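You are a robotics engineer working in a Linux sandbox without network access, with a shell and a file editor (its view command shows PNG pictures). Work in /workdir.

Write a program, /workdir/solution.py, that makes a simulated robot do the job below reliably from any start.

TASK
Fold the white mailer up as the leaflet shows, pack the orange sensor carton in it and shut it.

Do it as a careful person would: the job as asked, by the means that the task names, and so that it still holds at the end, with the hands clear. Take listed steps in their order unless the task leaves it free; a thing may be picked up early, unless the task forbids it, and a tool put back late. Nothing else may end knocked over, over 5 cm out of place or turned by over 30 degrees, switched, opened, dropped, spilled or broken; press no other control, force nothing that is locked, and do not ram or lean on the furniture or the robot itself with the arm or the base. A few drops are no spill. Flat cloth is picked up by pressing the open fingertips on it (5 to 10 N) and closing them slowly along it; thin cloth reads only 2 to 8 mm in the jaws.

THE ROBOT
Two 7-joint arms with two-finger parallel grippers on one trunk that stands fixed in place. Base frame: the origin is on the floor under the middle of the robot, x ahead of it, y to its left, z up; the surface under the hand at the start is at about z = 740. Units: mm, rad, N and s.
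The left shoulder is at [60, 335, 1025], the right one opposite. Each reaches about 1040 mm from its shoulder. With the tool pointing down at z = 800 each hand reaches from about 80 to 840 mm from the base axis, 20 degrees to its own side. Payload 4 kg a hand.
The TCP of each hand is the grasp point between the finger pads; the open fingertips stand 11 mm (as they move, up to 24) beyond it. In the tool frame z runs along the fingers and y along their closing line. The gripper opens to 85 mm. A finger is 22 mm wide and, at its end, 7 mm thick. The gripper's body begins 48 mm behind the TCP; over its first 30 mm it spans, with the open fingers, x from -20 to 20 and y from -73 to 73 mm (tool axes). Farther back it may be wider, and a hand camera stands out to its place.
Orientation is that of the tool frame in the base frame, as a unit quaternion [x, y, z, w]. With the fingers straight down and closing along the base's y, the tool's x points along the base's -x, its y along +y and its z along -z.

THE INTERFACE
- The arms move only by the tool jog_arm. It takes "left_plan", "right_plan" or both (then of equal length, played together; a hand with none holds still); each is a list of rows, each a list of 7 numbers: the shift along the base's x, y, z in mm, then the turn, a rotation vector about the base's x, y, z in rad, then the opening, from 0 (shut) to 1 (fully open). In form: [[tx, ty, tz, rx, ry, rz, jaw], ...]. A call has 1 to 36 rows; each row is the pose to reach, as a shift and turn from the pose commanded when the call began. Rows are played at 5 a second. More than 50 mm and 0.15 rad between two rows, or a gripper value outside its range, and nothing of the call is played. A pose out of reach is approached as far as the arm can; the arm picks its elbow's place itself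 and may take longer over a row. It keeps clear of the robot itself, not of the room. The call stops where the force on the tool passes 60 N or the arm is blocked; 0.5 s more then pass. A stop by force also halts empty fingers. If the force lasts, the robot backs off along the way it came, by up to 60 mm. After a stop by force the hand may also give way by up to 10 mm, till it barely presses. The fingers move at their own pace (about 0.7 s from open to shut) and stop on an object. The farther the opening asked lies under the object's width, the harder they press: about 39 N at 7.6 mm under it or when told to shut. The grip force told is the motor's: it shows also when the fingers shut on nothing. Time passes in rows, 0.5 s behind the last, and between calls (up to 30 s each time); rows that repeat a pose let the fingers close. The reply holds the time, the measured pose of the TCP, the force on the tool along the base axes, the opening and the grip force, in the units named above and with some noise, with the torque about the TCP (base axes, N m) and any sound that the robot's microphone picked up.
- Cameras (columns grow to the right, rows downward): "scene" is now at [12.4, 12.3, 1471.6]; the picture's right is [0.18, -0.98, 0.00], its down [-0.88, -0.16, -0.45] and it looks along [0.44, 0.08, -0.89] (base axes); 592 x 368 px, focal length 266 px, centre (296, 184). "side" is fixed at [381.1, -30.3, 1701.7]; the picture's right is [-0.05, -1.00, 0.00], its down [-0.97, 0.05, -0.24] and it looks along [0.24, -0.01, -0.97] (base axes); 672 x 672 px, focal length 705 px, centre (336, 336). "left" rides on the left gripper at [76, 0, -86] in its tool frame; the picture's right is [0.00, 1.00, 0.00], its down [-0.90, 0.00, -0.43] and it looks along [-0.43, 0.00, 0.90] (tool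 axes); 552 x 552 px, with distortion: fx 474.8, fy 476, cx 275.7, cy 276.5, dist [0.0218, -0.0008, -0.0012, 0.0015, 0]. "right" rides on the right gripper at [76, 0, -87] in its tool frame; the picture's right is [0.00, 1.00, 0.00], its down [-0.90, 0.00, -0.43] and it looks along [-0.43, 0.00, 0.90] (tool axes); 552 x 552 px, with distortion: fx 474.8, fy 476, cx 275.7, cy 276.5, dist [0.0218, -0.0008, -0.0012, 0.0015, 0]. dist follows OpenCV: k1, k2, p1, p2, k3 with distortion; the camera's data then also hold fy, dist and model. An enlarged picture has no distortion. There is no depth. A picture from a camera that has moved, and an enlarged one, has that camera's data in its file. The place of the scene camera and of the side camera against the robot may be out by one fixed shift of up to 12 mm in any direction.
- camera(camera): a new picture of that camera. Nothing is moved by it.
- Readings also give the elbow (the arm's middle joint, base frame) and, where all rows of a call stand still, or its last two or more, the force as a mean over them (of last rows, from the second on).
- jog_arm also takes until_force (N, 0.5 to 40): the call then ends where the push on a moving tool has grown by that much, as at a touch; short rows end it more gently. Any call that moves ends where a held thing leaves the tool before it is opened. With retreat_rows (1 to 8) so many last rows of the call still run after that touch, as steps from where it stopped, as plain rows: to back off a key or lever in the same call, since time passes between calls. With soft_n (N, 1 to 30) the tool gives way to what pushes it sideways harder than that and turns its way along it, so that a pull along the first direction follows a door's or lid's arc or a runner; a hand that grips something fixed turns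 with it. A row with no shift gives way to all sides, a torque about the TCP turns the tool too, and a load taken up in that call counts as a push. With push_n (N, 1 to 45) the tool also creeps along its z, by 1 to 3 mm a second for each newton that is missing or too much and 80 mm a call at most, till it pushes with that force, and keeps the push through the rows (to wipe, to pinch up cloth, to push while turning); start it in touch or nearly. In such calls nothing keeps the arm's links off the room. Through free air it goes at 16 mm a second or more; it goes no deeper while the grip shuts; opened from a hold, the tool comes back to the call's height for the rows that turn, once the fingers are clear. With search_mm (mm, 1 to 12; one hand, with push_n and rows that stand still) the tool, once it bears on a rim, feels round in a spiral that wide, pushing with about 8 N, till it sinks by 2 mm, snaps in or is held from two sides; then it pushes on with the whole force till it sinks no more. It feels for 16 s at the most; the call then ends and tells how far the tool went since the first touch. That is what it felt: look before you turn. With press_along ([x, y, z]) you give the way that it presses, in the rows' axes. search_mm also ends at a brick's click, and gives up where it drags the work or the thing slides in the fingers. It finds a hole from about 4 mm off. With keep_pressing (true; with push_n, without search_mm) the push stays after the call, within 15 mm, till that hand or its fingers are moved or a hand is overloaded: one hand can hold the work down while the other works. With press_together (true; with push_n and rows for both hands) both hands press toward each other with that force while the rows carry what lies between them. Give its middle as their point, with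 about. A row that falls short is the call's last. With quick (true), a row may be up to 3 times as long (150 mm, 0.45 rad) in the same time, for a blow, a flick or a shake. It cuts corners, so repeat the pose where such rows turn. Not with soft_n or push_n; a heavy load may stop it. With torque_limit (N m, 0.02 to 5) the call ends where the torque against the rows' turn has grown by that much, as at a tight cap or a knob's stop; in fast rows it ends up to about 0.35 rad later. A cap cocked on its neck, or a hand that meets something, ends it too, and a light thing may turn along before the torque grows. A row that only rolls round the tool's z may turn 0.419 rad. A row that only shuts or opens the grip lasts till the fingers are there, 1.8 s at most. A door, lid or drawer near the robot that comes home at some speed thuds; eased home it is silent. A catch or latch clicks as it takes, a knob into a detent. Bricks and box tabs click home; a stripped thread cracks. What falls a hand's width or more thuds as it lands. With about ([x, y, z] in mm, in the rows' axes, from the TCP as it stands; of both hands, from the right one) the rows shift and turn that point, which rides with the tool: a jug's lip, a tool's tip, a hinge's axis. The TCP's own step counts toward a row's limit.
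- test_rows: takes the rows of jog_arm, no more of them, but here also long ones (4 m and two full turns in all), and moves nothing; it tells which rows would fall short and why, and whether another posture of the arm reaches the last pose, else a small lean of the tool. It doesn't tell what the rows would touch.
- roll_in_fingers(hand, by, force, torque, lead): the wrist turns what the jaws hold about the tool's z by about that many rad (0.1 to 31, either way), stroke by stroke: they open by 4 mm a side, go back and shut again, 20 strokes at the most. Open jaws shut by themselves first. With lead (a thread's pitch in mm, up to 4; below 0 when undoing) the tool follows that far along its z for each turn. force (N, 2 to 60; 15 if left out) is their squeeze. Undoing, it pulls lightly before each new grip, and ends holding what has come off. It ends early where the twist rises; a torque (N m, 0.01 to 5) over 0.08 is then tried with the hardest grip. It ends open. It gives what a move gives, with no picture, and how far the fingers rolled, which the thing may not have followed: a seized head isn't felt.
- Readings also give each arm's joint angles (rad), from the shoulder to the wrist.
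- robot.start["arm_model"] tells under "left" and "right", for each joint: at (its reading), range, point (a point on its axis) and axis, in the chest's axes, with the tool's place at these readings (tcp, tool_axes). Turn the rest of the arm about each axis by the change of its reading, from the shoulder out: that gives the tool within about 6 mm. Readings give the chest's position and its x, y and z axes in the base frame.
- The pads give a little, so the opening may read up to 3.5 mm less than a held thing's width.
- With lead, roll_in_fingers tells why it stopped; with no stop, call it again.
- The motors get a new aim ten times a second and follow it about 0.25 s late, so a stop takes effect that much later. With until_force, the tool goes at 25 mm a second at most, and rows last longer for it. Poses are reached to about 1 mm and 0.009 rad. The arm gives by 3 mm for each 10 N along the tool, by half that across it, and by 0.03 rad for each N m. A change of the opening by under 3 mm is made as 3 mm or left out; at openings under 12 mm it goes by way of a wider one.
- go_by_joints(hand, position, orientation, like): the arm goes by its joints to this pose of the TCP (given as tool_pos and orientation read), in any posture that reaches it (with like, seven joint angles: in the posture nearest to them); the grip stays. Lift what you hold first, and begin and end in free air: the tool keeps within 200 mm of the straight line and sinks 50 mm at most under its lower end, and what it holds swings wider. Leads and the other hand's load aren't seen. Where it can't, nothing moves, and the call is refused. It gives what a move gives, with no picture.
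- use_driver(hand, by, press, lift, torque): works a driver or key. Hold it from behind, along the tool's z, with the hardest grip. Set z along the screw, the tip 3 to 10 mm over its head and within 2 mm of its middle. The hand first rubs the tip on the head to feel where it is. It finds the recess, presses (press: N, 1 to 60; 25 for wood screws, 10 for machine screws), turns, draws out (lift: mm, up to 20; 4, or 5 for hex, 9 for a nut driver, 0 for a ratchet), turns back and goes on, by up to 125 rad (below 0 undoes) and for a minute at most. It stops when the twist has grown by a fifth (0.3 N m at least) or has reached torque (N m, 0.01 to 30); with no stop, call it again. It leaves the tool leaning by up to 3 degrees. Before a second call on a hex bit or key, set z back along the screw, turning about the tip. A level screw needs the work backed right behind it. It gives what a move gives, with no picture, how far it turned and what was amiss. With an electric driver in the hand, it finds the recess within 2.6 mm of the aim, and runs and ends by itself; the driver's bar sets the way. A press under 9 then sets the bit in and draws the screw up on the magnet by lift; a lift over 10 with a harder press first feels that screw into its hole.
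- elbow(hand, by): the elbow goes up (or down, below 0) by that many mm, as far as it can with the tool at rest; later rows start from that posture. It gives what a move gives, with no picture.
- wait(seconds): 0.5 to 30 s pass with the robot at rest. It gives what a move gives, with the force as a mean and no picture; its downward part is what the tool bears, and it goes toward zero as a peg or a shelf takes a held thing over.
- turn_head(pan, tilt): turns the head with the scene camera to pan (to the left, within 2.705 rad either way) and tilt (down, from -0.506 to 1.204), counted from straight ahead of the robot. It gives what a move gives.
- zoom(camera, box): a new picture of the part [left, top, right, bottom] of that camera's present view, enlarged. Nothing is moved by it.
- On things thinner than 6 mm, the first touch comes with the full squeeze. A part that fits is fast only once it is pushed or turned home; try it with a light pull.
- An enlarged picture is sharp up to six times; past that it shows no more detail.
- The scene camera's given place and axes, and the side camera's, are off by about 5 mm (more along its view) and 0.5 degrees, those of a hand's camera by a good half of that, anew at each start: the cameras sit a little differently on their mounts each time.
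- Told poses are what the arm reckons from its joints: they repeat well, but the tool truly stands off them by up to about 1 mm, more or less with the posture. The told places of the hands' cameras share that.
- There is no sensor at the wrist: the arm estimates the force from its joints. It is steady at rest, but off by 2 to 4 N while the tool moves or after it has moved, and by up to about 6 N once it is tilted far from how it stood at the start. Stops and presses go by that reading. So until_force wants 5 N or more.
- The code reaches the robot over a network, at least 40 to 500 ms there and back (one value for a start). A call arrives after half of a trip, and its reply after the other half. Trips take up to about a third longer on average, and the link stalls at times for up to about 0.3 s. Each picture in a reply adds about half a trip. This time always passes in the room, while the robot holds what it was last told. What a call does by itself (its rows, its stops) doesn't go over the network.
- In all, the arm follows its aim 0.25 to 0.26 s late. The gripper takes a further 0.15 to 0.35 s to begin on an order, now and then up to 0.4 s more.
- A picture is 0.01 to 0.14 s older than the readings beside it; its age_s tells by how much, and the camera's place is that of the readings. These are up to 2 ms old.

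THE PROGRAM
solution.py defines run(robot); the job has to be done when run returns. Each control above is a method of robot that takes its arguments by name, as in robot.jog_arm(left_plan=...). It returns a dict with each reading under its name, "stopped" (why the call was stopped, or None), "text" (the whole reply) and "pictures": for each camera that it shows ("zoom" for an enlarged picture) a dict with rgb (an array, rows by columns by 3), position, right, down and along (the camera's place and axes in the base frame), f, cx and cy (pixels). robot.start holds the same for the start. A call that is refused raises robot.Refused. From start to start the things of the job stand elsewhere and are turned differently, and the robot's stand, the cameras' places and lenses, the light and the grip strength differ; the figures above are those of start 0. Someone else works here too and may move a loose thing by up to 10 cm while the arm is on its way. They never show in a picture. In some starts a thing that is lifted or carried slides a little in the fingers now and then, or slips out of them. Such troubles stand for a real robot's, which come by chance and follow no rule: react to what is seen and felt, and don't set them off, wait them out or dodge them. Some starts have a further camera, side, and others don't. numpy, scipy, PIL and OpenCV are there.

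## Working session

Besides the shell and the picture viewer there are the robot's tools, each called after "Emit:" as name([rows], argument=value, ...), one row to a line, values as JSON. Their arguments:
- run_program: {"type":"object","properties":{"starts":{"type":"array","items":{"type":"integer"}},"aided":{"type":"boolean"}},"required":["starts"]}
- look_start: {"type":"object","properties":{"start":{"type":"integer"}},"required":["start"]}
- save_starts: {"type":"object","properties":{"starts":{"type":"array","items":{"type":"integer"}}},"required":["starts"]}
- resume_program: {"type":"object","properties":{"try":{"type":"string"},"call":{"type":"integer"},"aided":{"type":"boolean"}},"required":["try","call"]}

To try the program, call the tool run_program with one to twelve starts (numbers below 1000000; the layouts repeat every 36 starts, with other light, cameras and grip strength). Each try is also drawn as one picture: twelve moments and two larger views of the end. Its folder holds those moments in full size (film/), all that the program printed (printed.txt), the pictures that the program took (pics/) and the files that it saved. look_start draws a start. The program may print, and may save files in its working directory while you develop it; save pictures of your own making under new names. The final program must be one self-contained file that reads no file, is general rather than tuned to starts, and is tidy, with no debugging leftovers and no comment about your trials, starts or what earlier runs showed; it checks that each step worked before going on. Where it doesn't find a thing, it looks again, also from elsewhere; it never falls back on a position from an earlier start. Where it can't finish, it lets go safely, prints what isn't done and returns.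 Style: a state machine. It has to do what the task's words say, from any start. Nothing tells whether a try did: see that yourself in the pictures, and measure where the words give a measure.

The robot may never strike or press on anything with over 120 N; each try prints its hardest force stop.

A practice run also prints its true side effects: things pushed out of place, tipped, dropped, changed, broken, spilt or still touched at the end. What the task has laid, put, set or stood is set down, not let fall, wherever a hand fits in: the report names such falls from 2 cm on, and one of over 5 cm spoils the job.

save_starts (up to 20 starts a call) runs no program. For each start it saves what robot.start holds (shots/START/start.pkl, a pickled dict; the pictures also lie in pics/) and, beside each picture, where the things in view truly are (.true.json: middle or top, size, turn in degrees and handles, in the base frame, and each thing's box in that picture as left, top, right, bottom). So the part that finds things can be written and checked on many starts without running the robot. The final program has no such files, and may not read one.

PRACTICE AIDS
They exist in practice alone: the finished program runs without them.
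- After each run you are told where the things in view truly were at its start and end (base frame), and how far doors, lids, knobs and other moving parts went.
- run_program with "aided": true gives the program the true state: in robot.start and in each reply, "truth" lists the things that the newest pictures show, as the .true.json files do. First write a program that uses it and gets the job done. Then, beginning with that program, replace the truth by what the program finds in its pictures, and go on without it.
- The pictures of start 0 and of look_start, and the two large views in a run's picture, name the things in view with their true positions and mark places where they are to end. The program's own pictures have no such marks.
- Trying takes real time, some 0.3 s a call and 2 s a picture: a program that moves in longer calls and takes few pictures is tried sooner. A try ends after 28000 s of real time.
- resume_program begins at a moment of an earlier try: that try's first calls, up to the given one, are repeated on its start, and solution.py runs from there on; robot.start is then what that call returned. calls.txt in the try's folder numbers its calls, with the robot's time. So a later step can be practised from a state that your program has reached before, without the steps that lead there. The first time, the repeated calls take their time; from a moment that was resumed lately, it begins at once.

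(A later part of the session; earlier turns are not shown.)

```bash
cd /workdir; cat src/a_base.py src/b_model.py src/c_arm.py
```

```text
"""Folds the white mailer, packs the orange sensor carton in it and shuts it.

Lengths are in mm, hinge angles and leans in degrees, headings in rad.
The mailer's frame has its origin under the middle of its floor, x along its length and y toward the lid.
A side is -1 (left) or +1 (right); it names a hand, and the side of the mailer where that hand works.
"""
import re
from collections import Counter, namedtuple
from enum import Enum

import cv2
import numpy as np
from numpy import degrees as deg, radians as rad
from scipy.spatial.transform import Rotation

TABLE_Z = 740.0
CARD = 3.0
CARTON = np.array([100.0, 42.0, 28.0])
FULL_OPENING = 85.3
PINCH = CARD  # the opening of fingers that are told to shut on the card
LEFT, RIGHT = -1, 1
SIDES = (LEFT, RIGHT)
HAND = {LEFT: "left", RIGHT: "right"}
EX, EY, EZ = np.eye(3)


class Setback(Exception):
    """A step did not go as meant; the scene has to be looked at again."""


# ---------------------------------------------------------------- geometry

def vec(*values):
    return np.array(values, float)


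def unit(v):
    v = np.asarray(v, float)
    return v / np.linalg.norm(v, axis=-1, keepdims=True)


def sind(angle):
    return np.sin(rad(angle))


def cosd(angle):
    return np.cos(rad(angle))


def wrap(angle):
    return (angle + np.pi) % (2 * np.pi) - np.pi


def rot(vector):
    return cv2.Rodrigues(np.asarray(vector, float))[0]


def rotvec(matrix):
    return Rotation.from_matrix(matrix).as_rotvec()


def heading(angle):
    return vec(np.cos(angle), np.sin(angle), 0)


def axes(z, x):
    """Tool axes with the fingers along z and the camera on the side of x."""
    z = unit(z)
    x = unit(x - z * (x @ z))
    return np.stack([x, np.cross(z, x), z], 1)


def tip_length(opening):
    """How far the fingertips stand beyond the TCP at this opening."""
    return np.sqrt(57.5 ** 2 - (37 - (FULL_OPENING - opening) / 2) ** 2) - 33


Pose = namedtuple("Pose", "at axes jaw")


class Frame:
    """A place and heading on the table."""

    def __init__(self, x, y, yaw):
        self.place = vec(x, y, yaw)
        self.origin = vec(x, y, TABLE_Z)
        self.yaw = yaw
        self.turn = rot(EZ * yaw)

    def to_base(self, points):
        return np.asarray(points, float) @ self.turn.T + self.origin

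    def from_base(self, points):
        return (points - self.origin) @ self.turn

    def tool(self, tip, along, camera, opening=0, pad=None, jaw=None):
        """The pose that has the fingertips' middle at tip, or the inner edge of the fingertip that lies toward pad.

        jaw is the opening to ask for, where that is not the one that the fingers will have.
        """
        local = axes(along, camera)
        across = 0 if pad is None else np.sign(local[:, 1] @ pad) * opening / 2
        at = self.to_base(np.asarray(tip, float) - local @ vec(0, across, tip_length(opening)))
        if jaw is None:
            jaw = 0 if opening == PINCH else opening
        return Pose(at, self.turn @ local, jaw)

    def offset(self, other):
        """How far the mailer's rim moves from this frame to the other, at the most."""
        return np.linalg.norm(self.origin - other.origin) + 150 * abs(wrap(self.yaw - other.yaw))


# ---------------------------------------------------------------- the mailer

Panel = namedtuple("Panel", "parent hinge axis outline")


def cut_blank():
    """The panels of the flat blank, each after the one that it hangs on."""
    panels = {}

    def add(name, parent, hinge, axis, outline):
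        outline = np.array(outline, float)
        if cv2.contourArea(outline.astype(np.float32), True) < 0:
            outline = outline[::-1]
        panels[name] = Panel(parent, vec(*hinge, CARD / 2), vec(*axis, 0), outline)

    def rect(x0, x1, y0, y1):
        return [(x0, y0), (x1, y0), (x1, y1), (x0, y1)]

    def arc(x, y, radius, start, end):
        return [(x + radius * cosd(a), y + radius * sind(a)) for a in np.linspace(start, end, 6)]

    add("floor", None, (0, 0), (1, 0), rect(-88.3, 88.3, -51.5, 51.5))
    add("front", "floor", (0, -51.5), (-1, 0),
        [(85.8, -106.7), (85.8, -51.5), (-85.8, -51.5), (-85.8, -106.7)] + arc(0, -106.7, 11, 180, 0))
    add("back", "floor", (0, 51.5), (1, 0), rect(-85.8, 85.8, 51.5, 106.5))
    add("lid", "back", (0, 106.5), (1, 0), rect(-77.7, 77.7, 106.5, 206.1))
    add("tuck", "lid", (0, 206.1), (1, 0),
        [(-72.3, 206.1), (72.3, 206.1)] + arc(50.3, 233, 22, 0, 90) + arc(-50.3, 233, 22, 90, 180))
    ear = np.array([(85.8, 54.7), (129.5, 54.7), (132.6, 58), (132.6, 88.7), (108, 103), (85.8, 104.7)])
    inner = [(150.1, -49), (203.8, -46), (203.8, -9), (206.8, -8), (206.8, 8), (203.8, 9), (203.8, 46), (150.1, 49)]
    wing = [(77.7, 109.5), (85, 110.5), (100, 120), (112, 135), (123.3, 151.5), (123.3, 183.5), (77.7, 199.5)]
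    for s in SIDES:
        for name, parent, x, outline in (
                ("front ear", "front", 85, ear * (1, -1)),
                ("back ear", "back", 85, ear),
                ("outer", "floor", 88.3, rect(88.3, 143.2, -53, 53)),
                ("ridge", ("outer", s), 143.2, rect(143.2, 150.1, -50, 50)),
                ("inner", ("ridge", s), 150.1, inner),
                ("wing", "lid", 77, wing)):
            add((name, s), parent, (s * x, 0), (0, -s), np.array(outline) * (s, 1))
    return panels


PANELS = cut_blank()
CHART_ORIGIN, CHART_SCALE = vec(-215, -115), 2


def chart_panels():
    """A picture of the flat blank that holds each panel's number, and -1 beside it."""
    chart = np.full((380 * CHART_SCALE, 430 * CHART_SCALE), -1, np.int16)
    for number, panel in enumerate(PANELS.values()):
        corners = ((panel.outline - CHART_ORIGIN) * CHART_SCALE - 0.5) * 16
        cv2.fillPoly(chart, [np.int32(corners)], number, shift=4)
    return chart


CHART = chart_panels()


def panel_at(flat):
    cell = np.clip((flat[..., :2] - CHART_ORIGIN) * CHART_SCALE, 0, vec(*CHART.shape[::-1]) - 1).astype(int)
    return CHART[cell[..., 1], cell[..., 0]]


def sample_rims(step=6.0):
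    """Points along all outlines: their panel's number, place, outward direction, and whether the card is cut there."""
    rims = []
    for number, panel in enumerate(PANELS.values()):
        for a, b in zip(panel.outline, np.roll(panel.outline, -1, 0)):
            count = int(round(np.linalg.norm(b - a) / step))
            along = unit(b - a)
            rims += [(number, *(a + (b - a) * (i + 0.5) / count), 0, along[1], -along[0], 0) for i in range(count)]
    rims = np.array(rims)
    places, outward = rims[:, 1:4], rims[:, 4:]
    return rims[:, 0].astype(int), places, outward, panel_at(places + outward) < 0


RIM_PANEL, RIM_PLACE, RIM_OUTWARD, RIM_CUT = sample_rims()
SHEET = vec(*[(x, y, CARD / 2) for x in range(-203, 204, 14) for y in range(-102, 255, 14)])
SHEET = np.r_[SHEET[panel_at(SHEET) >= 0], RIM_PLACE[::2] - RIM_OUTWARD[::2]]


class Mailer:
    """Where the mailer lies and how far each of its hinges is bent."""

    def __init__(self, frame, bends=None):
        self.frame = frame
        self.bends = {name: 0.0 for name in PANELS} | (bends or {})
        placed = {None: (frame.turn, frame.origin)}
        for name, panel in PANELS.items():
            turn, shift = placed[panel.parent]
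            bend = rot(panel.axis * rad(self.bends[name]))
            placed[name] = (turn @ bend, shift + turn @ (panel.hinge - bend @ panel.hinge))
        self.turns = np.array([placed[name][0] for name in PANELS])
        self.shifts = np.array([placed[name][1] for name in PANELS])

    def __getitem__(self, name):
        return self.bends[name]

    def bent(self, bends):
        return Mailer(self.frame, self.bends | bends)

    def moved(self, frame):
        return Mailer(frame, self.bends)

    def place(self, panel, flat):
        """Where points of the flat blank are now; panel holds their panels' numbers."""
        return np.einsum("...ij,...j->...i", self.turns[panel], flat) + self.shifts[panel]

    def cloud(self):
        """Points all over the card."""
        return self.place(panel_at(SHEET), SHEET)

    def faces(self):
        """The outlines of both faces of every panel."""
        return [self.place(number, np.c_[panel.outline, np.full(len(panel.outline), z)])
                for number, panel in enumerate(PANELS.values()) for z in (0, CARD)]

    def first_hit(self, eye, rays):
        """For each ray, the multiple of it at which it meets the mailer, or infinity."""
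        start = np.einsum("pij,pi->pj", self.turns, eye - self.shifts)[:, None]
        along = np.einsum("pij,ni->pnj", self.turns, rays)
        hits = []
        for z in (0, CARD):
            reach = (z - start[..., 2]) / (along[..., 2] + 1e-9)
            on_panel = panel_at(start + along * reach[..., None]) == np.arange(len(PANELS))[:, None]
            hits.append(np.where(on_panel, reach, np.inf).min(0))
        return np.minimum(*hits)


# ---------------------------------------------------------------- the arms

FINGER_BALLS = [7, 8, 9, 12, 13, 14]


def hand_balls(pose):
    """Balls (x, y, z, radius) that cover a hand with its camera and wrist."""
    half, tip = pose.jaw / 2, tip_length(pose.jaw)
    balls = [(0, 0, -85, 42), (0, 0, -125, 44), (0, 0, -165, 46), (0, 0, -205, 50),
             (81, 0, -100, 33), (55, 0, -100, 26), (-40, 0, -102, 30)]
    for s in SIDES:
        balls += [(0, s * (half + 4), tip - 8, 12), (0, s * (half + 6), tip - 26, 14),
                  (0, s * (half * 0.8 + 22), tip - 48, 18), (0, s * 50, -58, 26), (60, s * 24, -155, 31)]
    balls = np.array(balls, float)
    return np.c_[balls[:, :3] @ pose.axes.T + pose.at, balls[:, 3]]


def ball_gap(a, b):
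    return (np.linalg.norm(a[:, None, :3] - b[:, :3], axis=2) - a[:, None, 3] - b[:, 3]).min()


def over_table(balls):
    return (balls[:, 2] - balls[:, 3]).min() - TABLE_Z


class Arm:
    """The kinematics of one arm."""

    def __init__(self, model, chest, chest_axes):
        self.zero = np.array(model["at"])
        self.limits = np.array(model["range"])
        self.points = np.array(model["point"]) @ chest_axes + chest
        self.joint_axes = unit(model["axis"]) @ chest_axes
        self.tcp = np.array(model["tcp"]) @ chest_axes + chest
        tool_axes = np.array(model["tool_axes"]) @ chest_axes
        self.tool_axes = axes(tool_axes[2], tool_axes[0])
        self.span = np.linalg.norm(np.diff(self.points[1::2], axis=0), axis=1).sum()
        self.hand_length = np.linalg.norm(self.tcp - self.points[5])

    def forward(self, joints):
        """The tool's place and axes, and a point and the axis of each joint."""
        turn, shift = np.eye(3), np.zeros(3)
        points, joint_axes = np.empty((2, 7, 3))
        for i, angle in enumerate(joints - self.zero):
            points[i], joint_axes[i] = turn @ self.points[i] + shift, turn @ self.joint_axes[i]
            turn = turn @ rot(self.joint_axes[i] * angle)
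            shift = points[i] - turn @ self.points[i]
        return turn @ self.tcp + shift, turn @ self.tool_axes, points, joint_axes

    def follow(self, pose, joints):
        """The joints that the arm comes to from these for the pose, or None."""
        if self.slack(pose) < 0:
            return None
        low, high = self.limits.T
        for i in range(40):
            at, tool_axes, points, joint_axes = self.forward(joints)
            error = np.r_[(pose.at - at) / 300, cv2.Rodrigues(pose.axes @ tool_axes.T)[0].ravel()]
            if np.abs(error).max() < 1e-3 and i > 8:
                break
            jacobian = np.r_[np.cross(joint_axes, at - points).T / 300, joint_axes.T]
            inverse = jacobian.T @ np.linalg.inv(jacobian @ jacobian.T + 1e-3 * np.eye(6))
            off_limits = -0.3 * ((2 * joints - low - high) / (high - low)) ** 7
            step = inverse @ error + (np.eye(7) - inverse @ jacobian) @ off_limits
            joints = np.clip(joints + step * min(1, 0.4 / (np.abs(step).max() + 1e-9)), low, high)
        return joints if np.abs(error).max() < 5e-3 else None

    def reach(self, pose, joints):
        """Like follow, but the wrist may roll the other way round."""
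        found = [self.follow(pose, np.r_[joints[:6], roll]) for roll in (joints[6], 0, -1.8, 1.8)]
        return min((q for q in found if q is not None), default=None,
                   key=lambda q: 0.3 * np.abs(q - joints)[:6].sum() - 5 * min(self.margin(q), 0.4))

    def slack(self, pose):
        """How far the wrist is from being too near to the shoulder, or too far from it."""
        distance = np.linalg.norm(pose.at - pose.axes[:, 2] * self.hand_length - self.points[1])
        return min(distance - 0.35 * self.span, self.span - 3 - distance)

    def margin(self, joints):
        return np.minimum(joints - self.limits[:, 0], self.limits[:, 1] - joints).min()

    def balls(self, joints, pose):
        """Balls that cover the arm and its hand."""
        points = self.forward(joints)[2]
        links = np.r_[np.linspace(points[1], points[3], 12), np.linspace(points[3], points[5], 10)]
        return np.r_[np.c_[links, np.full(len(links), 58)], hand_balls(pose)]


def between(a, b, share):
    return Pose(a.at + (b.at - a.at) * share, rot(rotvec(b.axes @ a.axes.T) * share) @ a.axes, b.jaw)


def raised(pose, by):
    return pose._replace(at=pose.at + EZ * by)


def rest_pose(side):
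    return Pose(vec(420, -side * 400, TABLE_Z + 300), axes(-EZ, EX), 30)


class Body:
    """The robot's two hands, moved along ways of poses in the base frame."""

    def __init__(self, robot):
        self.robot, self.reading, self.clicks = robot, robot.start, 0
        chest = np.array(robot.start["chest position"]), np.array(robot.start["chest axes"])
        self.arms = {s: Arm(robot.start["arm_model"][HAND[s]], *chest) for s in SIDES}
        self.aim = {s: self.pose(s) for s in SIDES}

    def call(self, control, **arguments):
        try:
            reply = getattr(self.robot, control)(**arguments)
        except self.robot.Refused as refusal:
            raise Setback(f"{control} was refused: {refusal}")
        if "left_tool_pos" in reply:
            self.reading = reply
        self.clicks += "click" in reply["text"]
        return reply

    def read(self, side, name):
        return np.array(self.reading[f"{HAND[side]}_{name}"], float)

    def pose(self, side):
        return Pose(self.read(side, "tool_pos"), Rotation.from_quat(self.read(side, "orientation")).as_matrix(),
                    self.width(side))

    def width(self, side):
        return float(self.read(side, "gripper_width"))

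    def joints(self, side):
        return self.read(side, "joint angles")

    def balls(self, side):
        return self.arms[side].balls(self.joints(side), self.pose(side))

    def settle(self, side):
        """Takes the hand's measured pose as the one that it was last told."""
        self.aim[side] = self.pose(side)._replace(jaw=self.aim[side].jaw)

    def wait(self, seconds):
        self.call("wait", seconds=seconds)

    def go(self, side, way, step=30, **options):
        return self.go_both({side: way}, step, **options)

    def go_both(self, ways, step=30, turn=0.12, **options):
        """Moves the hands through their poses in step; returns whether they got to the end without a touch."""
        rows = self.cut_into_rows(ways, step, turn)
        while rows:
            batch = []
            for row in rows[:36]:
                if any(np.linalg.norm(rotvec(row[s].axes @ self.aim[s].axes.T)) > 2.9 for s in ways):
                    break
                batch.append(row)
            plans = {HAND[s] + "_plan": [self.plan_row(s, row[s]) for row in batch] for s in ways}
            reply = self.call("jog_arm", **plans, **options)
            if reply["stopped"]:
                rows = rows[self.note_stop(batch, reply["stopped"]):]
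                if "as much as was asked" in reply["stopped"]:
                    return False
                if "left the tool" not in reply["stopped"]:
                    raise Setback(reply["stopped"].split(";")[0])
            else:
                self.aim.update(batch[-1])
                rows = rows[len(batch):]
                if "short by" in reply["text"]:
                    for side in ways:
                        self.settle(side)
                    raise Setback("a pose was out of reach")
        return True

    def cut_into_rows(self, ways, step, turn):
        rows, last = [], {s: self.aim[s] for s in ways}
        for i in range(max(map(len, ways.values()))):
            goal = {s: way[min(i, len(way) - 1)] for s, way in ways.items()}
            count = max(max(np.linalg.norm(goal[s].at - last[s].at) / step,
                            np.linalg.norm(rotvec(goal[s].axes @ last[s].axes.T)) / turn) for s in ways)
            count = max(1, int(np.ceil(count - 1e-6)))
            rows += [{s: between(last[s], goal[s], (k + 1) / count) for s in ways} for k in range(count)]
            last = goal
        return rows

    def plan_row(self, side, pose):
        aim = self.aim[side]
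        return np.r_[pose.at - aim.at, rotvec(pose.axes @ aim.axes.T), np.clip(pose.jaw / FULL_OPENING, 0, 1)].tolist()

    def note_stop(self, batch, reason):
        """Works out where a stopped call has left each hand's aim; returns how many rows were played in full."""
        row = re.search(r"row (\d+)", reason)
        played = min(int(row.group(1)) if row else len(batch), len(batch)) - 1
        for side in SIDES:
            if side not in batch[0]:
                self.settle(side)
                continue
            a, b = batch[played - 1][side] if played else self.aim[side], batch[played][side]
            line = b.at - a.at
            share = np.clip((self.pose(side).at - a.at) @ line / max(line @ line, 1e-6), -3, 1)
            self.aim[side] = between(a, b, max(share, 0))._replace(at=a.at + line * share)
        return played

    def bear_down(self, side, force):
        """The hand presses down, and keeps doing so until it is moved again."""
        self.go(side, [self.aim[side]] * 3, push_n=force, keep_pressing=True, press_along=[0, 0, -1])
        self.settle(side)

    def route(self, side, goal, room):
        """A way to the goal, as low as leaves the hand some room; room tells how much its balls have."""
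        arm, start, joints = self.arms[side], self.aim[side], self.joints(side)
        end = arm.reach(goal, joints)
        if end is None:
            raise Setback("a pose is out of reach")
        shares = np.arange(1, 9) / 8
        turns = [arm.forward(joints + (end - joints) * share)[1] for share in shares[:-1]] + [goal.axes]
        wanted = min(25, room(hand_balls(start)), room(hand_balls(goal))) - 3
        top, best = max(start.at[2], goal.at[2]), (-np.inf, None)
        for height in (None, top, top + 50, top + 100, top + 160):
            a, b = (pose if height is None else raised(pose, height - pose.at[2]) for pose in (start, goal))
            way = [Pose(a.at + (b.at - a.at) * share, turn, goal.jaw) for share, turn in zip(shares, turns)]
            way = [a] * (a is not start) + way + [goal] * (b is not goal)
            checks = [between(p, q, share) for p, q in zip([start] + way, way) for share in (0.33, 0.67, 1)]
            least = min(room(hand_balls(pose)) if arm.slack(pose) > 0 else -999 for pose in checks)
            if least >= wanted:
                return way
            best = max(best, (least, way), key=lambda entry: entry[0])
        return best[1]

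    def travel(self, goals, room):
        """Takes hands through free air to their goals."""
        ways = {}
        for side, goal in goals.items():
            self.settle(side)
            other = self.balls(-side)
            way = self.route(side, goal, lambda balls: min(room(balls), ball_gap(balls, other)))
            ways[side] = way
        self.go_both(ways, step=48, turn=0.145)
        for side in goals:
            self.settle(side)
```

```bash
cd /workdir; cat src/f_stance.py src/g_plan.py
```

```text
# ---------------------------------------------------------------- hand poses at the mailer

# A stance is one way of putting a hand to a task: pose(frame, *key) gives its poses, keys those worth checking.
Stance = namedtuple("Stance", "side pose keys")
Flap = namedtuple("Flap", "hinge out length opening push")

FLAPS = {"front": Flap(vec(28, -51.5, 0), -EY, 55.2, 0, 16),
         "tuck": Flap(vec(0, 206.1, 0), EY, 48.9, 0, 16),
         **{("inner", s): Flap(vec(s * 146.8, -3, 0), s * EX, 57, 32, 12) for s in SIDES}}
FINGER_HALF_WIDTH = 11


def inward(side, slope):
    """Fingers that point at the mailer from one side and down by this slope."""
    return vec(-side * cosd(slope), 0, -sind(slope))


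def lifter(name, side, camera=1):
    """The side of the upright fingers against a flap's edge, at a radius and angle about its hinge."""
    flap = FLAPS[name]

    def pose(frame, radius, angle, rise=-0.5):
        reach = radius * cosd(angle) + FINGER_HALF_WIDTH
        return frame.tool(flap.hinge + flap.out * reach + EZ * (radius * sind(angle) + rise),
                          -EZ, camera * flap.out, flap.opening)

    return Stance(side, pose, [(flap.length + 5, 0, 70), (flap.length + 5, 0), (flap.length, 90)])


def pincher(name, side, camera, shift=np.zeros(3)):
    """Upright fingers astride a flap, their middle so far out from its hinge."""
    flap = FLAPS[name]

    def pose(frame, out, z, opening=PINCH):
        return frame.tool(flap.hinge + shift + flap.out * out + EZ * z, -EZ, camera * np.cross(EZ, flap.out), opening)

    return Stance(side, pose, [(18, 85, 70), (18, 18, 70), (0, 20)])


def lid_swinger(side):
    """The pinched tuck flap, on its arc about the back wall's hinge."""
    def pose(frame, angle, opening=PINCH, depth=18, out=0):
        lean = np.clip(angle - 100, 0, 20)
        up = vec(0, -sind(lean), cosd(lean))
        radius = 154.6 + np.interp(angle, (0, 5, 30, 60), (0, 2, 2, 1))
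        tip = vec(0, 51.5 + radius * cosd(angle) + out, 1.5 + radius * sind(angle)) + up * depth
        return frame.tool(tip, -up, side * EX, opening)

    return Stance(side, pose, [(0, 70, 85, 18), (0, 70, 18, 18), (30,), (60,), (100,), (130,), (155,)])


def wall_pusher(wall, side):
    """The side of the shut fingers against the outside of the front (-1) or back (+1) wall."""
    along = vec(0, -wall * sind(15), -cosd(15))

    def pose(frame, y, z):
        return frame.tool(vec(side * 28, wall * y, z) + axes(along, wall * EY)[:, 0] * FINGER_HALF_WIDTH,
                          along, wall * EY)

    return Stance(side, pose, [(125, 225 if wall > 0 else 90), (125, 35), (52, 45), (10, 17)])


def ear_folder(wall, side):
    """Level fingers from the side; y is where the pad of the finger nearer to the mailer's middle is."""
    def pose(frame, x, y, opening=32, rise=0):
        return frame.tool((side * x, wall * y, 25 + rise), inward(side, 19), EZ, opening, pad=-wall * EY)

    return Stance(side, pose, [(150, 95, 12), (57, 48, 4)])


def wing_folder(side):
    """Level fingers from the side at the height of the upright lid; y is where the front finger's pad is."""
    def pose(frame, x, y, opening=32, jaw=None):
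        return frame.tool((side * x, y, 117), inward(side, 19), -EZ, opening, pad=-EY, jaw=jaw)

    return Stance(side, pose, [(160, 75), (49, 48, 4)])


def leaning_holders(point, side):
    """Shut fingers on a point of the flat blank, leaning toward their own arm to leave room for the other hand."""
    def stance(swing, camera):
        def pose(frame, rise):
            wrist = heading(rad(swing - side * 90) - frame.yaw)
            return frame.tool(vec(*point, rise + 7 * cosd(50)), -wrist * cosd(50) - EZ * sind(50),
                              camera * side * np.cross(wrist, EZ))
        return Stance(side, pose, [(70,), (0,)])

    return [stance(swing, camera) for camera in (1, -1) for swing in (0, -35, 35)]


def flap_holder(side):
    """Open fingers on the flat side flap."""
    def pose(frame, rise):
        return frame.tool((side * 170, 0, rise + 7 * cosd(60)), inward(side, 60), EZ, 74)

    return Stance(side, pose, [(70,), (0,)])


def floor_holder(side):
    """Shut fingers on the floor, between the standing front and back walls."""
    def pose(frame, rise):
        return frame.tool((side * 22, -8, rise + 1), inward(side, 82) + EY * 0.11, -EY)

    return Stance(side, pose, [(90,), (0,)])


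def wall_holder(side, x=55, slope=77):
    """Fingers astride the standing front wall, leaning toward their own arm."""
    def pose(frame, z, opening=PINCH):
        return frame.tool((side * x, -51.5, z), inward(side, slope), side * EX, opening)

    return Stance(side, pose, [(110, 30), (32,)])


def ridge_holder(side):
    """Open fingers on the ridge of a finished side wall."""
    def pose(frame, rise):
        return frame.tool((side * 95, -5, 56.5 + rise), inward(side, 68), side * EX, 66)

    return Stance(side, pose, [(70,), (0,)])


def ridge_presser(side):
    """The flat end of the shut fingers across a side wall's ridge."""
    def pose(frame, x, z):
        return frame.tool((side * x, -10, z), vec(0, 0.21, -1), side * EX)

    return Stance(side, pose, [(185, 130), (78, 48)])


def wall_roller(side):
    """Upright fingers that take a side wall between them; x is where the inner finger's pad is."""
    def pose(frame, x, z, opening=44, jaw=None):
        return frame.tool((side * x, -12, z), -EZ, -EY, opening, pad=-side * EX, jaw=jaw)

    return Stance(side, pose, [(185, 125), (185, 60), (56, 26)])


def on_tuck(lid, tuck, radius):
    """Where a fingertip is that touches the outside of the tuck flap, with the back wall upright."""
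    return vec(0, 51.5 - 99.6 * sind(lid) - radius * sind(lid + tuck) + 5 * cosd(lid + tuck),
               53 + 99.6 * cosd(lid) + radius * cosd(lid + tuck) + 5 * sind(lid + tuck))


def tuck_bender(side):
    """The shut fingers' tips, upright."""
    def pose(frame, y, z):
        return frame.tool((0, y, z), -EZ, side * EX)

    return Stance(side, pose, [(90, 235), (15, 145)])


def lid_shutter(side):
    """Upright open fingers: the front one guides the tuck flap, the rear one presses the lid; y is the front pad's."""
    def pose(frame, y, z, opening=62):
        return frame.tool((0, y, z), -EZ, side * EX, opening, pad=-EY)

    return Stance(side, pose, [(60, 190), (-56, 53, 70)])


def lift_stances(name):
    """The lifters and holders among which to choose for the front wall or the tuck flap."""
    point = {"front": (28, 24), "tuck": (0, 140)}[name]
    return ([lifter(name, side, camera) for camera in (1, -1) for side in SIDES],
            [stance for side in SIDES for stance in leaning_holders(point, side)])


def swing_stances():
    return [lid_swinger(side) for side in SIDES], [flap_holder(side) for side in SIDES]


def push_stances(wall):
    return [wall_pusher(wall, side) for side in SIDES], [flap_holder(side) for side in SIDES]


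def ear_stances(side):
    return [ear_folder(1, side)], [flap_holder(-side), floor_holder(-side)]


def side_stances(side):
    """What one hand has to reach once the front and back walls stand."""
    return [ear_folder(1, side), ear_folder(-1, side), wing_folder(side), lifter(("inner", side), side),
            floor_holder(side)]


def grasp_pose(carton, camera, rise, jaw=None):
    """Upright fingers across the carton, their tips half way down its sides."""
    tip = EZ * (carton.size[2] - 13 + rise)
    return carton.frame.tool(tip, -EZ, camera * EX, carton.size[1], jaw=jaw or carton.size[1] - 5)


# ---------------------------------------------------------------- planning

AMPLE = 20.0  # mm of room that are enough
PIVOT = vec(0, 55, 0)  # the point about which the blank sweeps the least of the table
FOOTPRINT = RIM_PLACE[RIM_CUT][::3]
WALLS_UP = {"front": 90, "back": 90}
FLOOR_CORNERS = vec(*[(x, y, 0) for x in (-88, 88) for y in (-52, 52)])


def carton_balls(carton):
    middles = [(x, 0, carton.size[2] - 22) for x in (-36, -18, 0, 18, 36)]
    return np.c_[carton.frame.to_base(middles), np.full(5, 26)]


def footprint(bends):
    """The rim points that lie low while the mailer is bent like this, in its frame."""
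    points = Mailer(Frame(0, 0, 0), bends).place(RIM_PANEL, RIM_PLACE)[::3] - EZ * TABLE_Z
    return points[points[:, 2] < 70]


class Planner:
    """Chooses places on the table, and stances, that the arms can serve."""

    def __init__(self, arms, table):
        self.arms, self.table = arms, table
        self.posture = {s: arms[s].follow(rest_pose(s), vec(0, 0.3, 0, 1.7, 0, 1.2, 0)) for s in SIDES}

    def trace(self, side, poses):
        """For each pose in turn, the room that the arm has, and its balls; ends where the arm can't follow."""
        arm, joints, solve = self.arms[side], self.posture[side], self.arms[side].reach
        for pose in poses:
            joints, solve = solve(pose, joints), arm.follow
            if joints is None:
                yield -np.inf, hand_balls(pose)
                return
            balls = arm.balls(joints, pose)
            yield min(arm.slack(pose) + 8, 140 * arm.margin(joints), self.table.room(balls) + 10), balls

    def rate(self, frame, stance):
        """The least room that the stance has, and all the balls that it fills."""
        rooms, balls = zip(*self.trace(stance.side, [stance.pose(frame, *key) for key in stance.keys]))
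        return min(rooms), balls

    def pair(self, frame, workers, holders):
        """The room, worker and holder of the first pair that has ample room, or else of the best one."""
        rated, best = {}, (-np.inf, None, None)
        for worker in workers:
            work_room, work_balls = self.rate(frame, worker)
            for number, holder in enumerate(holders):
                if holder.side == worker.side or work_room <= best[0]:
                    continue
                if number not in rated:
                    rated[number] = self.rate(frame, holder)
                hold_room, hold_balls = rated[number]
                pose = holder.pose(frame, 0)
                support = self.table.inside[self.table.cells(pose.at + pose.axes[:, 2] * 20)]
                gap = min(ball_gap(balls, hold_balls[-1]) for balls in work_balls)
                room = min(work_room, hold_room, support + 5, gap + 12)
                if room >= AMPLE:
                    return room, worker, holder
                best = max(best, (room, worker, holder), key=lambda entry: entry[0])
        return best

    def lies_well(self, frame, points):
        """The room of a mailer with this footprint: clear of other things, and with its floor on the table."""
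        table = self.table
        return min(table.from_things[table.cells(frame.to_base(points))].min(),
                   table.inside[table.cells(frame.to_base(FLOOR_CORNERS))].min() + 20)

    @staticmethod
    def first_ample(frames, rooms):
        """The first frame at which all rooms are ample, or else the best of them."""
        best = (-np.inf, None)
        for frame in frames:
            least = np.inf
            for room in rooms:
                least = min(least, room(frame))
                if least <= best[0]:
                    break
            else:
                best = (least, frame)
                if least >= AMPLE:
                    break
        if best[0] < 0:
            raise Setback("there is no room on the table to fold the mailer")
        return best[1]

    def viewpoints(self, mailer):
        """The hand that has a close look at the blank, and its three poses for that."""
        middle = mailer.frame.to_base(PIVOT)
        side, poses = LEFT if middle[1] > 0 else RIGHT, []
        for camera in (-EY, EX, EY):
            choices = [Pose(middle + camera * 60 + EZ * 205 - EX * back, axes(-EZ, camera), FULL_OPENING)
                       for back in range(0, 300, 20)]
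            poses.append(max(choices, key=lambda pose: min(self.arms[side].slack(pose),
                                                           self.table.room(hand_balls(pose)), 30)))
        return side, poses

    def wall_station(self):
        """Where the front and back walls are raised: with the lid away from the robot, or as nearly so as fits."""
        places = [(x, y, turn) for x in range(370, 480, 15) for y in range(-160, 161, 20) for turn in range(-60, 61, 15)]
        places.sort(key=lambda p: abs(p[0] - 430) + 0.4 * abs(p[1] + 20) + 3 * abs(p[2]))
        behind = np.r_[footprint({}), [(x, 280, 0) for x in (-30, 0, 30)]]
        choices = [swing_stances(), push_stances(1), push_stances(-1), lift_stances("tuck"), lift_stances("front")]
        return self.first_ample((Frame(x, y, rad(turn - 90)) for x, y, turn in places),
                                [lambda frame: self.lies_well(frame, behind)]
                                + [lambda frame, choice=choice: self.pair(frame, *choice)[0] for choice in choices])

    def side_station(self, near):
        """Where the rest is done: square in front of the robot, so that both hands can come from the sides."""
        frames = [Frame(x, y, rad(-90)) for x in range(400, 480, 15) for y in range(-120, 101, 20)]
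        frames.sort(key=lambda frame: min(frame.offset(near), 40) * 3 + frame.offset(Frame(430, -20, rad(-90))))
        points = footprint(WALLS_UP)
        stances = [stance for side in SIDES for stance in side_stances(side)]
        return self.first_ample(frames, [lambda frame: self.lies_well(frame, points)]
                                + [lambda frame, stance=stance: self.rate(frame, stance)[0] for stance in stances])

    def slides(self, mailer, goal, carton=None):
        """For each way round that is worth trying, the frames through which to slide the mailer to the goal."""
        start, table, points = mailer.frame, self.table, footprint(mailer.bends)
        a, b = start.to_base(PIVOT), goal.to_base(PIVOT)
        shares = np.linspace(0, 1, 21)[:, None]
        short, found = wrap(goal.yaw - start.yaw), []
        for turn in [short] + [short - np.sign(short) * 2 * np.pi] * int(abs(short) > 2.2):
            best = (np.inf, None)
            for timing in ((0, 1), (0.25, 0.75), (0, 0.5), (0.5, 1)):
                yaws = start.yaw + turn * np.interp(shares[:, 0], timing, (0, 1))
                turns = np.array([rot(EZ * yaw) for yaw in yaws])
                around = np.einsum("tij,nj->tni", turns, points - PIVOT)
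                for detour in table_grid((-120, -120), (121, 121), 30).reshape(-1, 3) * (1, 1, 0):
                    pivots = a + (b - a) * shares + detour * np.interp(shares, (0, 0.3, 0.7, 1), (0, 1, 1, 0))
                    swept = around + pivots[:, None]
                    room = np.minimum(table.from_things[table.cells(swept)], swept[..., 0] - 130).min(1)
                    room = np.minimum(room, table.inside[table.cells(pivots)] - 70)
                    if carton is not None:
                        apart = np.linalg.norm(swept[:, :, None, :2] - carton_balls(carton)[::2, :2], axis=3)
                        room = np.minimum(room, apart.min((1, 2)) - 20)
                    length = np.linalg.norm(np.diff(pivots, axis=0), axis=1).sum() + 60 * abs(turn) + 20 * timing[0]
                    cost = length + (np.maximum(25 - room, 0) ** 2).sum() + np.maximum(pivots[:, 0] - 540, 0).sum() / 8
                    if cost < best[0]:
                        best = (cost, [Frame(*o[:2], yaw) for o, yaw in zip(pivots - turns @ PIVOT, yaws)])
            found.append(best)
        return [frames for cost, frames in sorted(found, key=lambda entry: entry[0])
                if cost < min(entry[0] for entry in found) + 400]

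    def steering(self, mailer, flaps, goal, carton=None):
        """The flap, stance and frames with which one hand brings the mailer farthest toward the goal."""
        best = ((-1, 0), None)
        for frames in self.slides(mailer, goal, carton):
            for name in flaps:
                for stance in (pincher(name, side, camera) for side in SIDES for camera in (1, -1)):
                    poses = [stance.pose(frames[0], *key) for key in stance.keys]
                    poses += [stance.pose(frame, 0, 20) for frame in frames[1:]]
                    rooms = np.minimum.accumulate([room for room, _ in self.trace(stance.side, poses)])
                    count = (rooms > 5).sum()
                    merit = (count, rooms[count - 1])
                    if count > len(stance.keys) and merit > best[0]:
                        best = (merit, (name, stance, frames[:count - len(stance.keys) + 1]))
        return best[1]

    def first_flap(self, mailer, goal):
        """The flap to raise first, to have something to steer the blank by."""
        def merit(name):
            steering = self.steering(mailer, [name], goal)
            room = self.pair(mailer.frame, *lift_stances(name))[0]
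            return (-np.inf, 0) if steering is None else (min(room, AMPLE), len(steering[2]))

        return max(("front", "tuck"), key=merit)

    def busy_area(self, mailer, flap, wall_station, side_station):
        """For each cell of the table, how far it is from where the mailer and the hands will pass low."""
        table = self.table
        busy = np.zeros(table.inside.shape, np.uint8)
        first = self.steering(mailer, [flap], wall_station)
        slides = [Mailer(frame) for frame in (first[2] if first else []) + [mailer.frame, wall_station]]
        slides += [Mailer(frame, WALLS_UP) for frame in self.slides(Mailer(wall_station, WALLS_UP), side_station)[0]]
        for slid in slides:
            busy[table.cells(slid.cloud())] = 1
        busy = cv2.morphologyEx(busy, cv2.MORPH_CLOSE, np.ones((9, 9), np.uint8))
        stances = [(mailer.frame, self.pair(mailer.frame, *lift_stances(flap))[1])]
        stances += [(wall_station, lifter(name, LEFT)) for name in ("front", "tuck")]
        stances += [(side_station, stance) for side in SIDES for stance in side_stances(side)]
        for frame, stance in stances:
            for ball in np.concatenate([hand_balls(stance.pose(frame, *key)) for key in stance.keys] if stance else [[]]):
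                above = max(ball[2] - TABLE_Z - CARTON[2] - 4, 0)
                if above < ball[3]:
                    radius = np.sqrt(ball[3] ** 2 - above ** 2) / table.CELL
                    cv2.circle(busy, np.int32(table.cells(ball))[::-1], int(radius), 1, -1)
        return table.distance(busy > 0)

    def parked_room(self, carton, from_busy):
        table = self.table
        rim = vec(*[(x, y, 0) for x in np.linspace(-0.5, 0.5, 5) for y in (-0.5, 0.5)]) * carton.size
        cells = table.cells(carton.frame.to_base(rim))
        return min(from_busy[cells].min(), table.from_things[cells].min(), table.inside[cells].min() + 5)

    def grasp(self, cartons, sides=SIDES):
        """The room, side and camera direction with which one hand best takes the carton through these places."""
        def room(side, camera):
            poses = [grasp_pose(carton, camera, rise, 70) for carton in cartons for rise in (0, 70)]
            return min(room for room, _ in self.trace(side, poses))

        return max(((min(room(side, camera), 2 * AMPLE), side, camera) for side in sides for camera in (1, -1)),
                   key=lambda entry: entry[0])

    def parking(self, carton, from_busy):
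        """A place for the carton that is out of the way, and not farther off than need be."""
        turns = rad(np.arange(-90, 91, 22.5))
        places = [carton._replace(frame=Frame(x, y, carton.frame.yaw + turn))
                  for x, y, _ in table_grid((220, -520), (800, 560), 16).reshape(-1, 3)
                  if from_busy[self.table.cells(vec(x, y))] > 20 and self.table.inside[self.table.cells(vec(x, y))] > 20
                  for turn in turns]
        merits = [min(self.parked_room(place, from_busy), 25) - 0.01 * place.frame.offset(carton.frame)
                  for place in places]
        for number in np.argsort(merits)[::-1][:400]:
            if self.grasp([carton, places[number]])[0] > 8:
                return places[number]
        raise Setback("there is no place for the carton out of the way")
```

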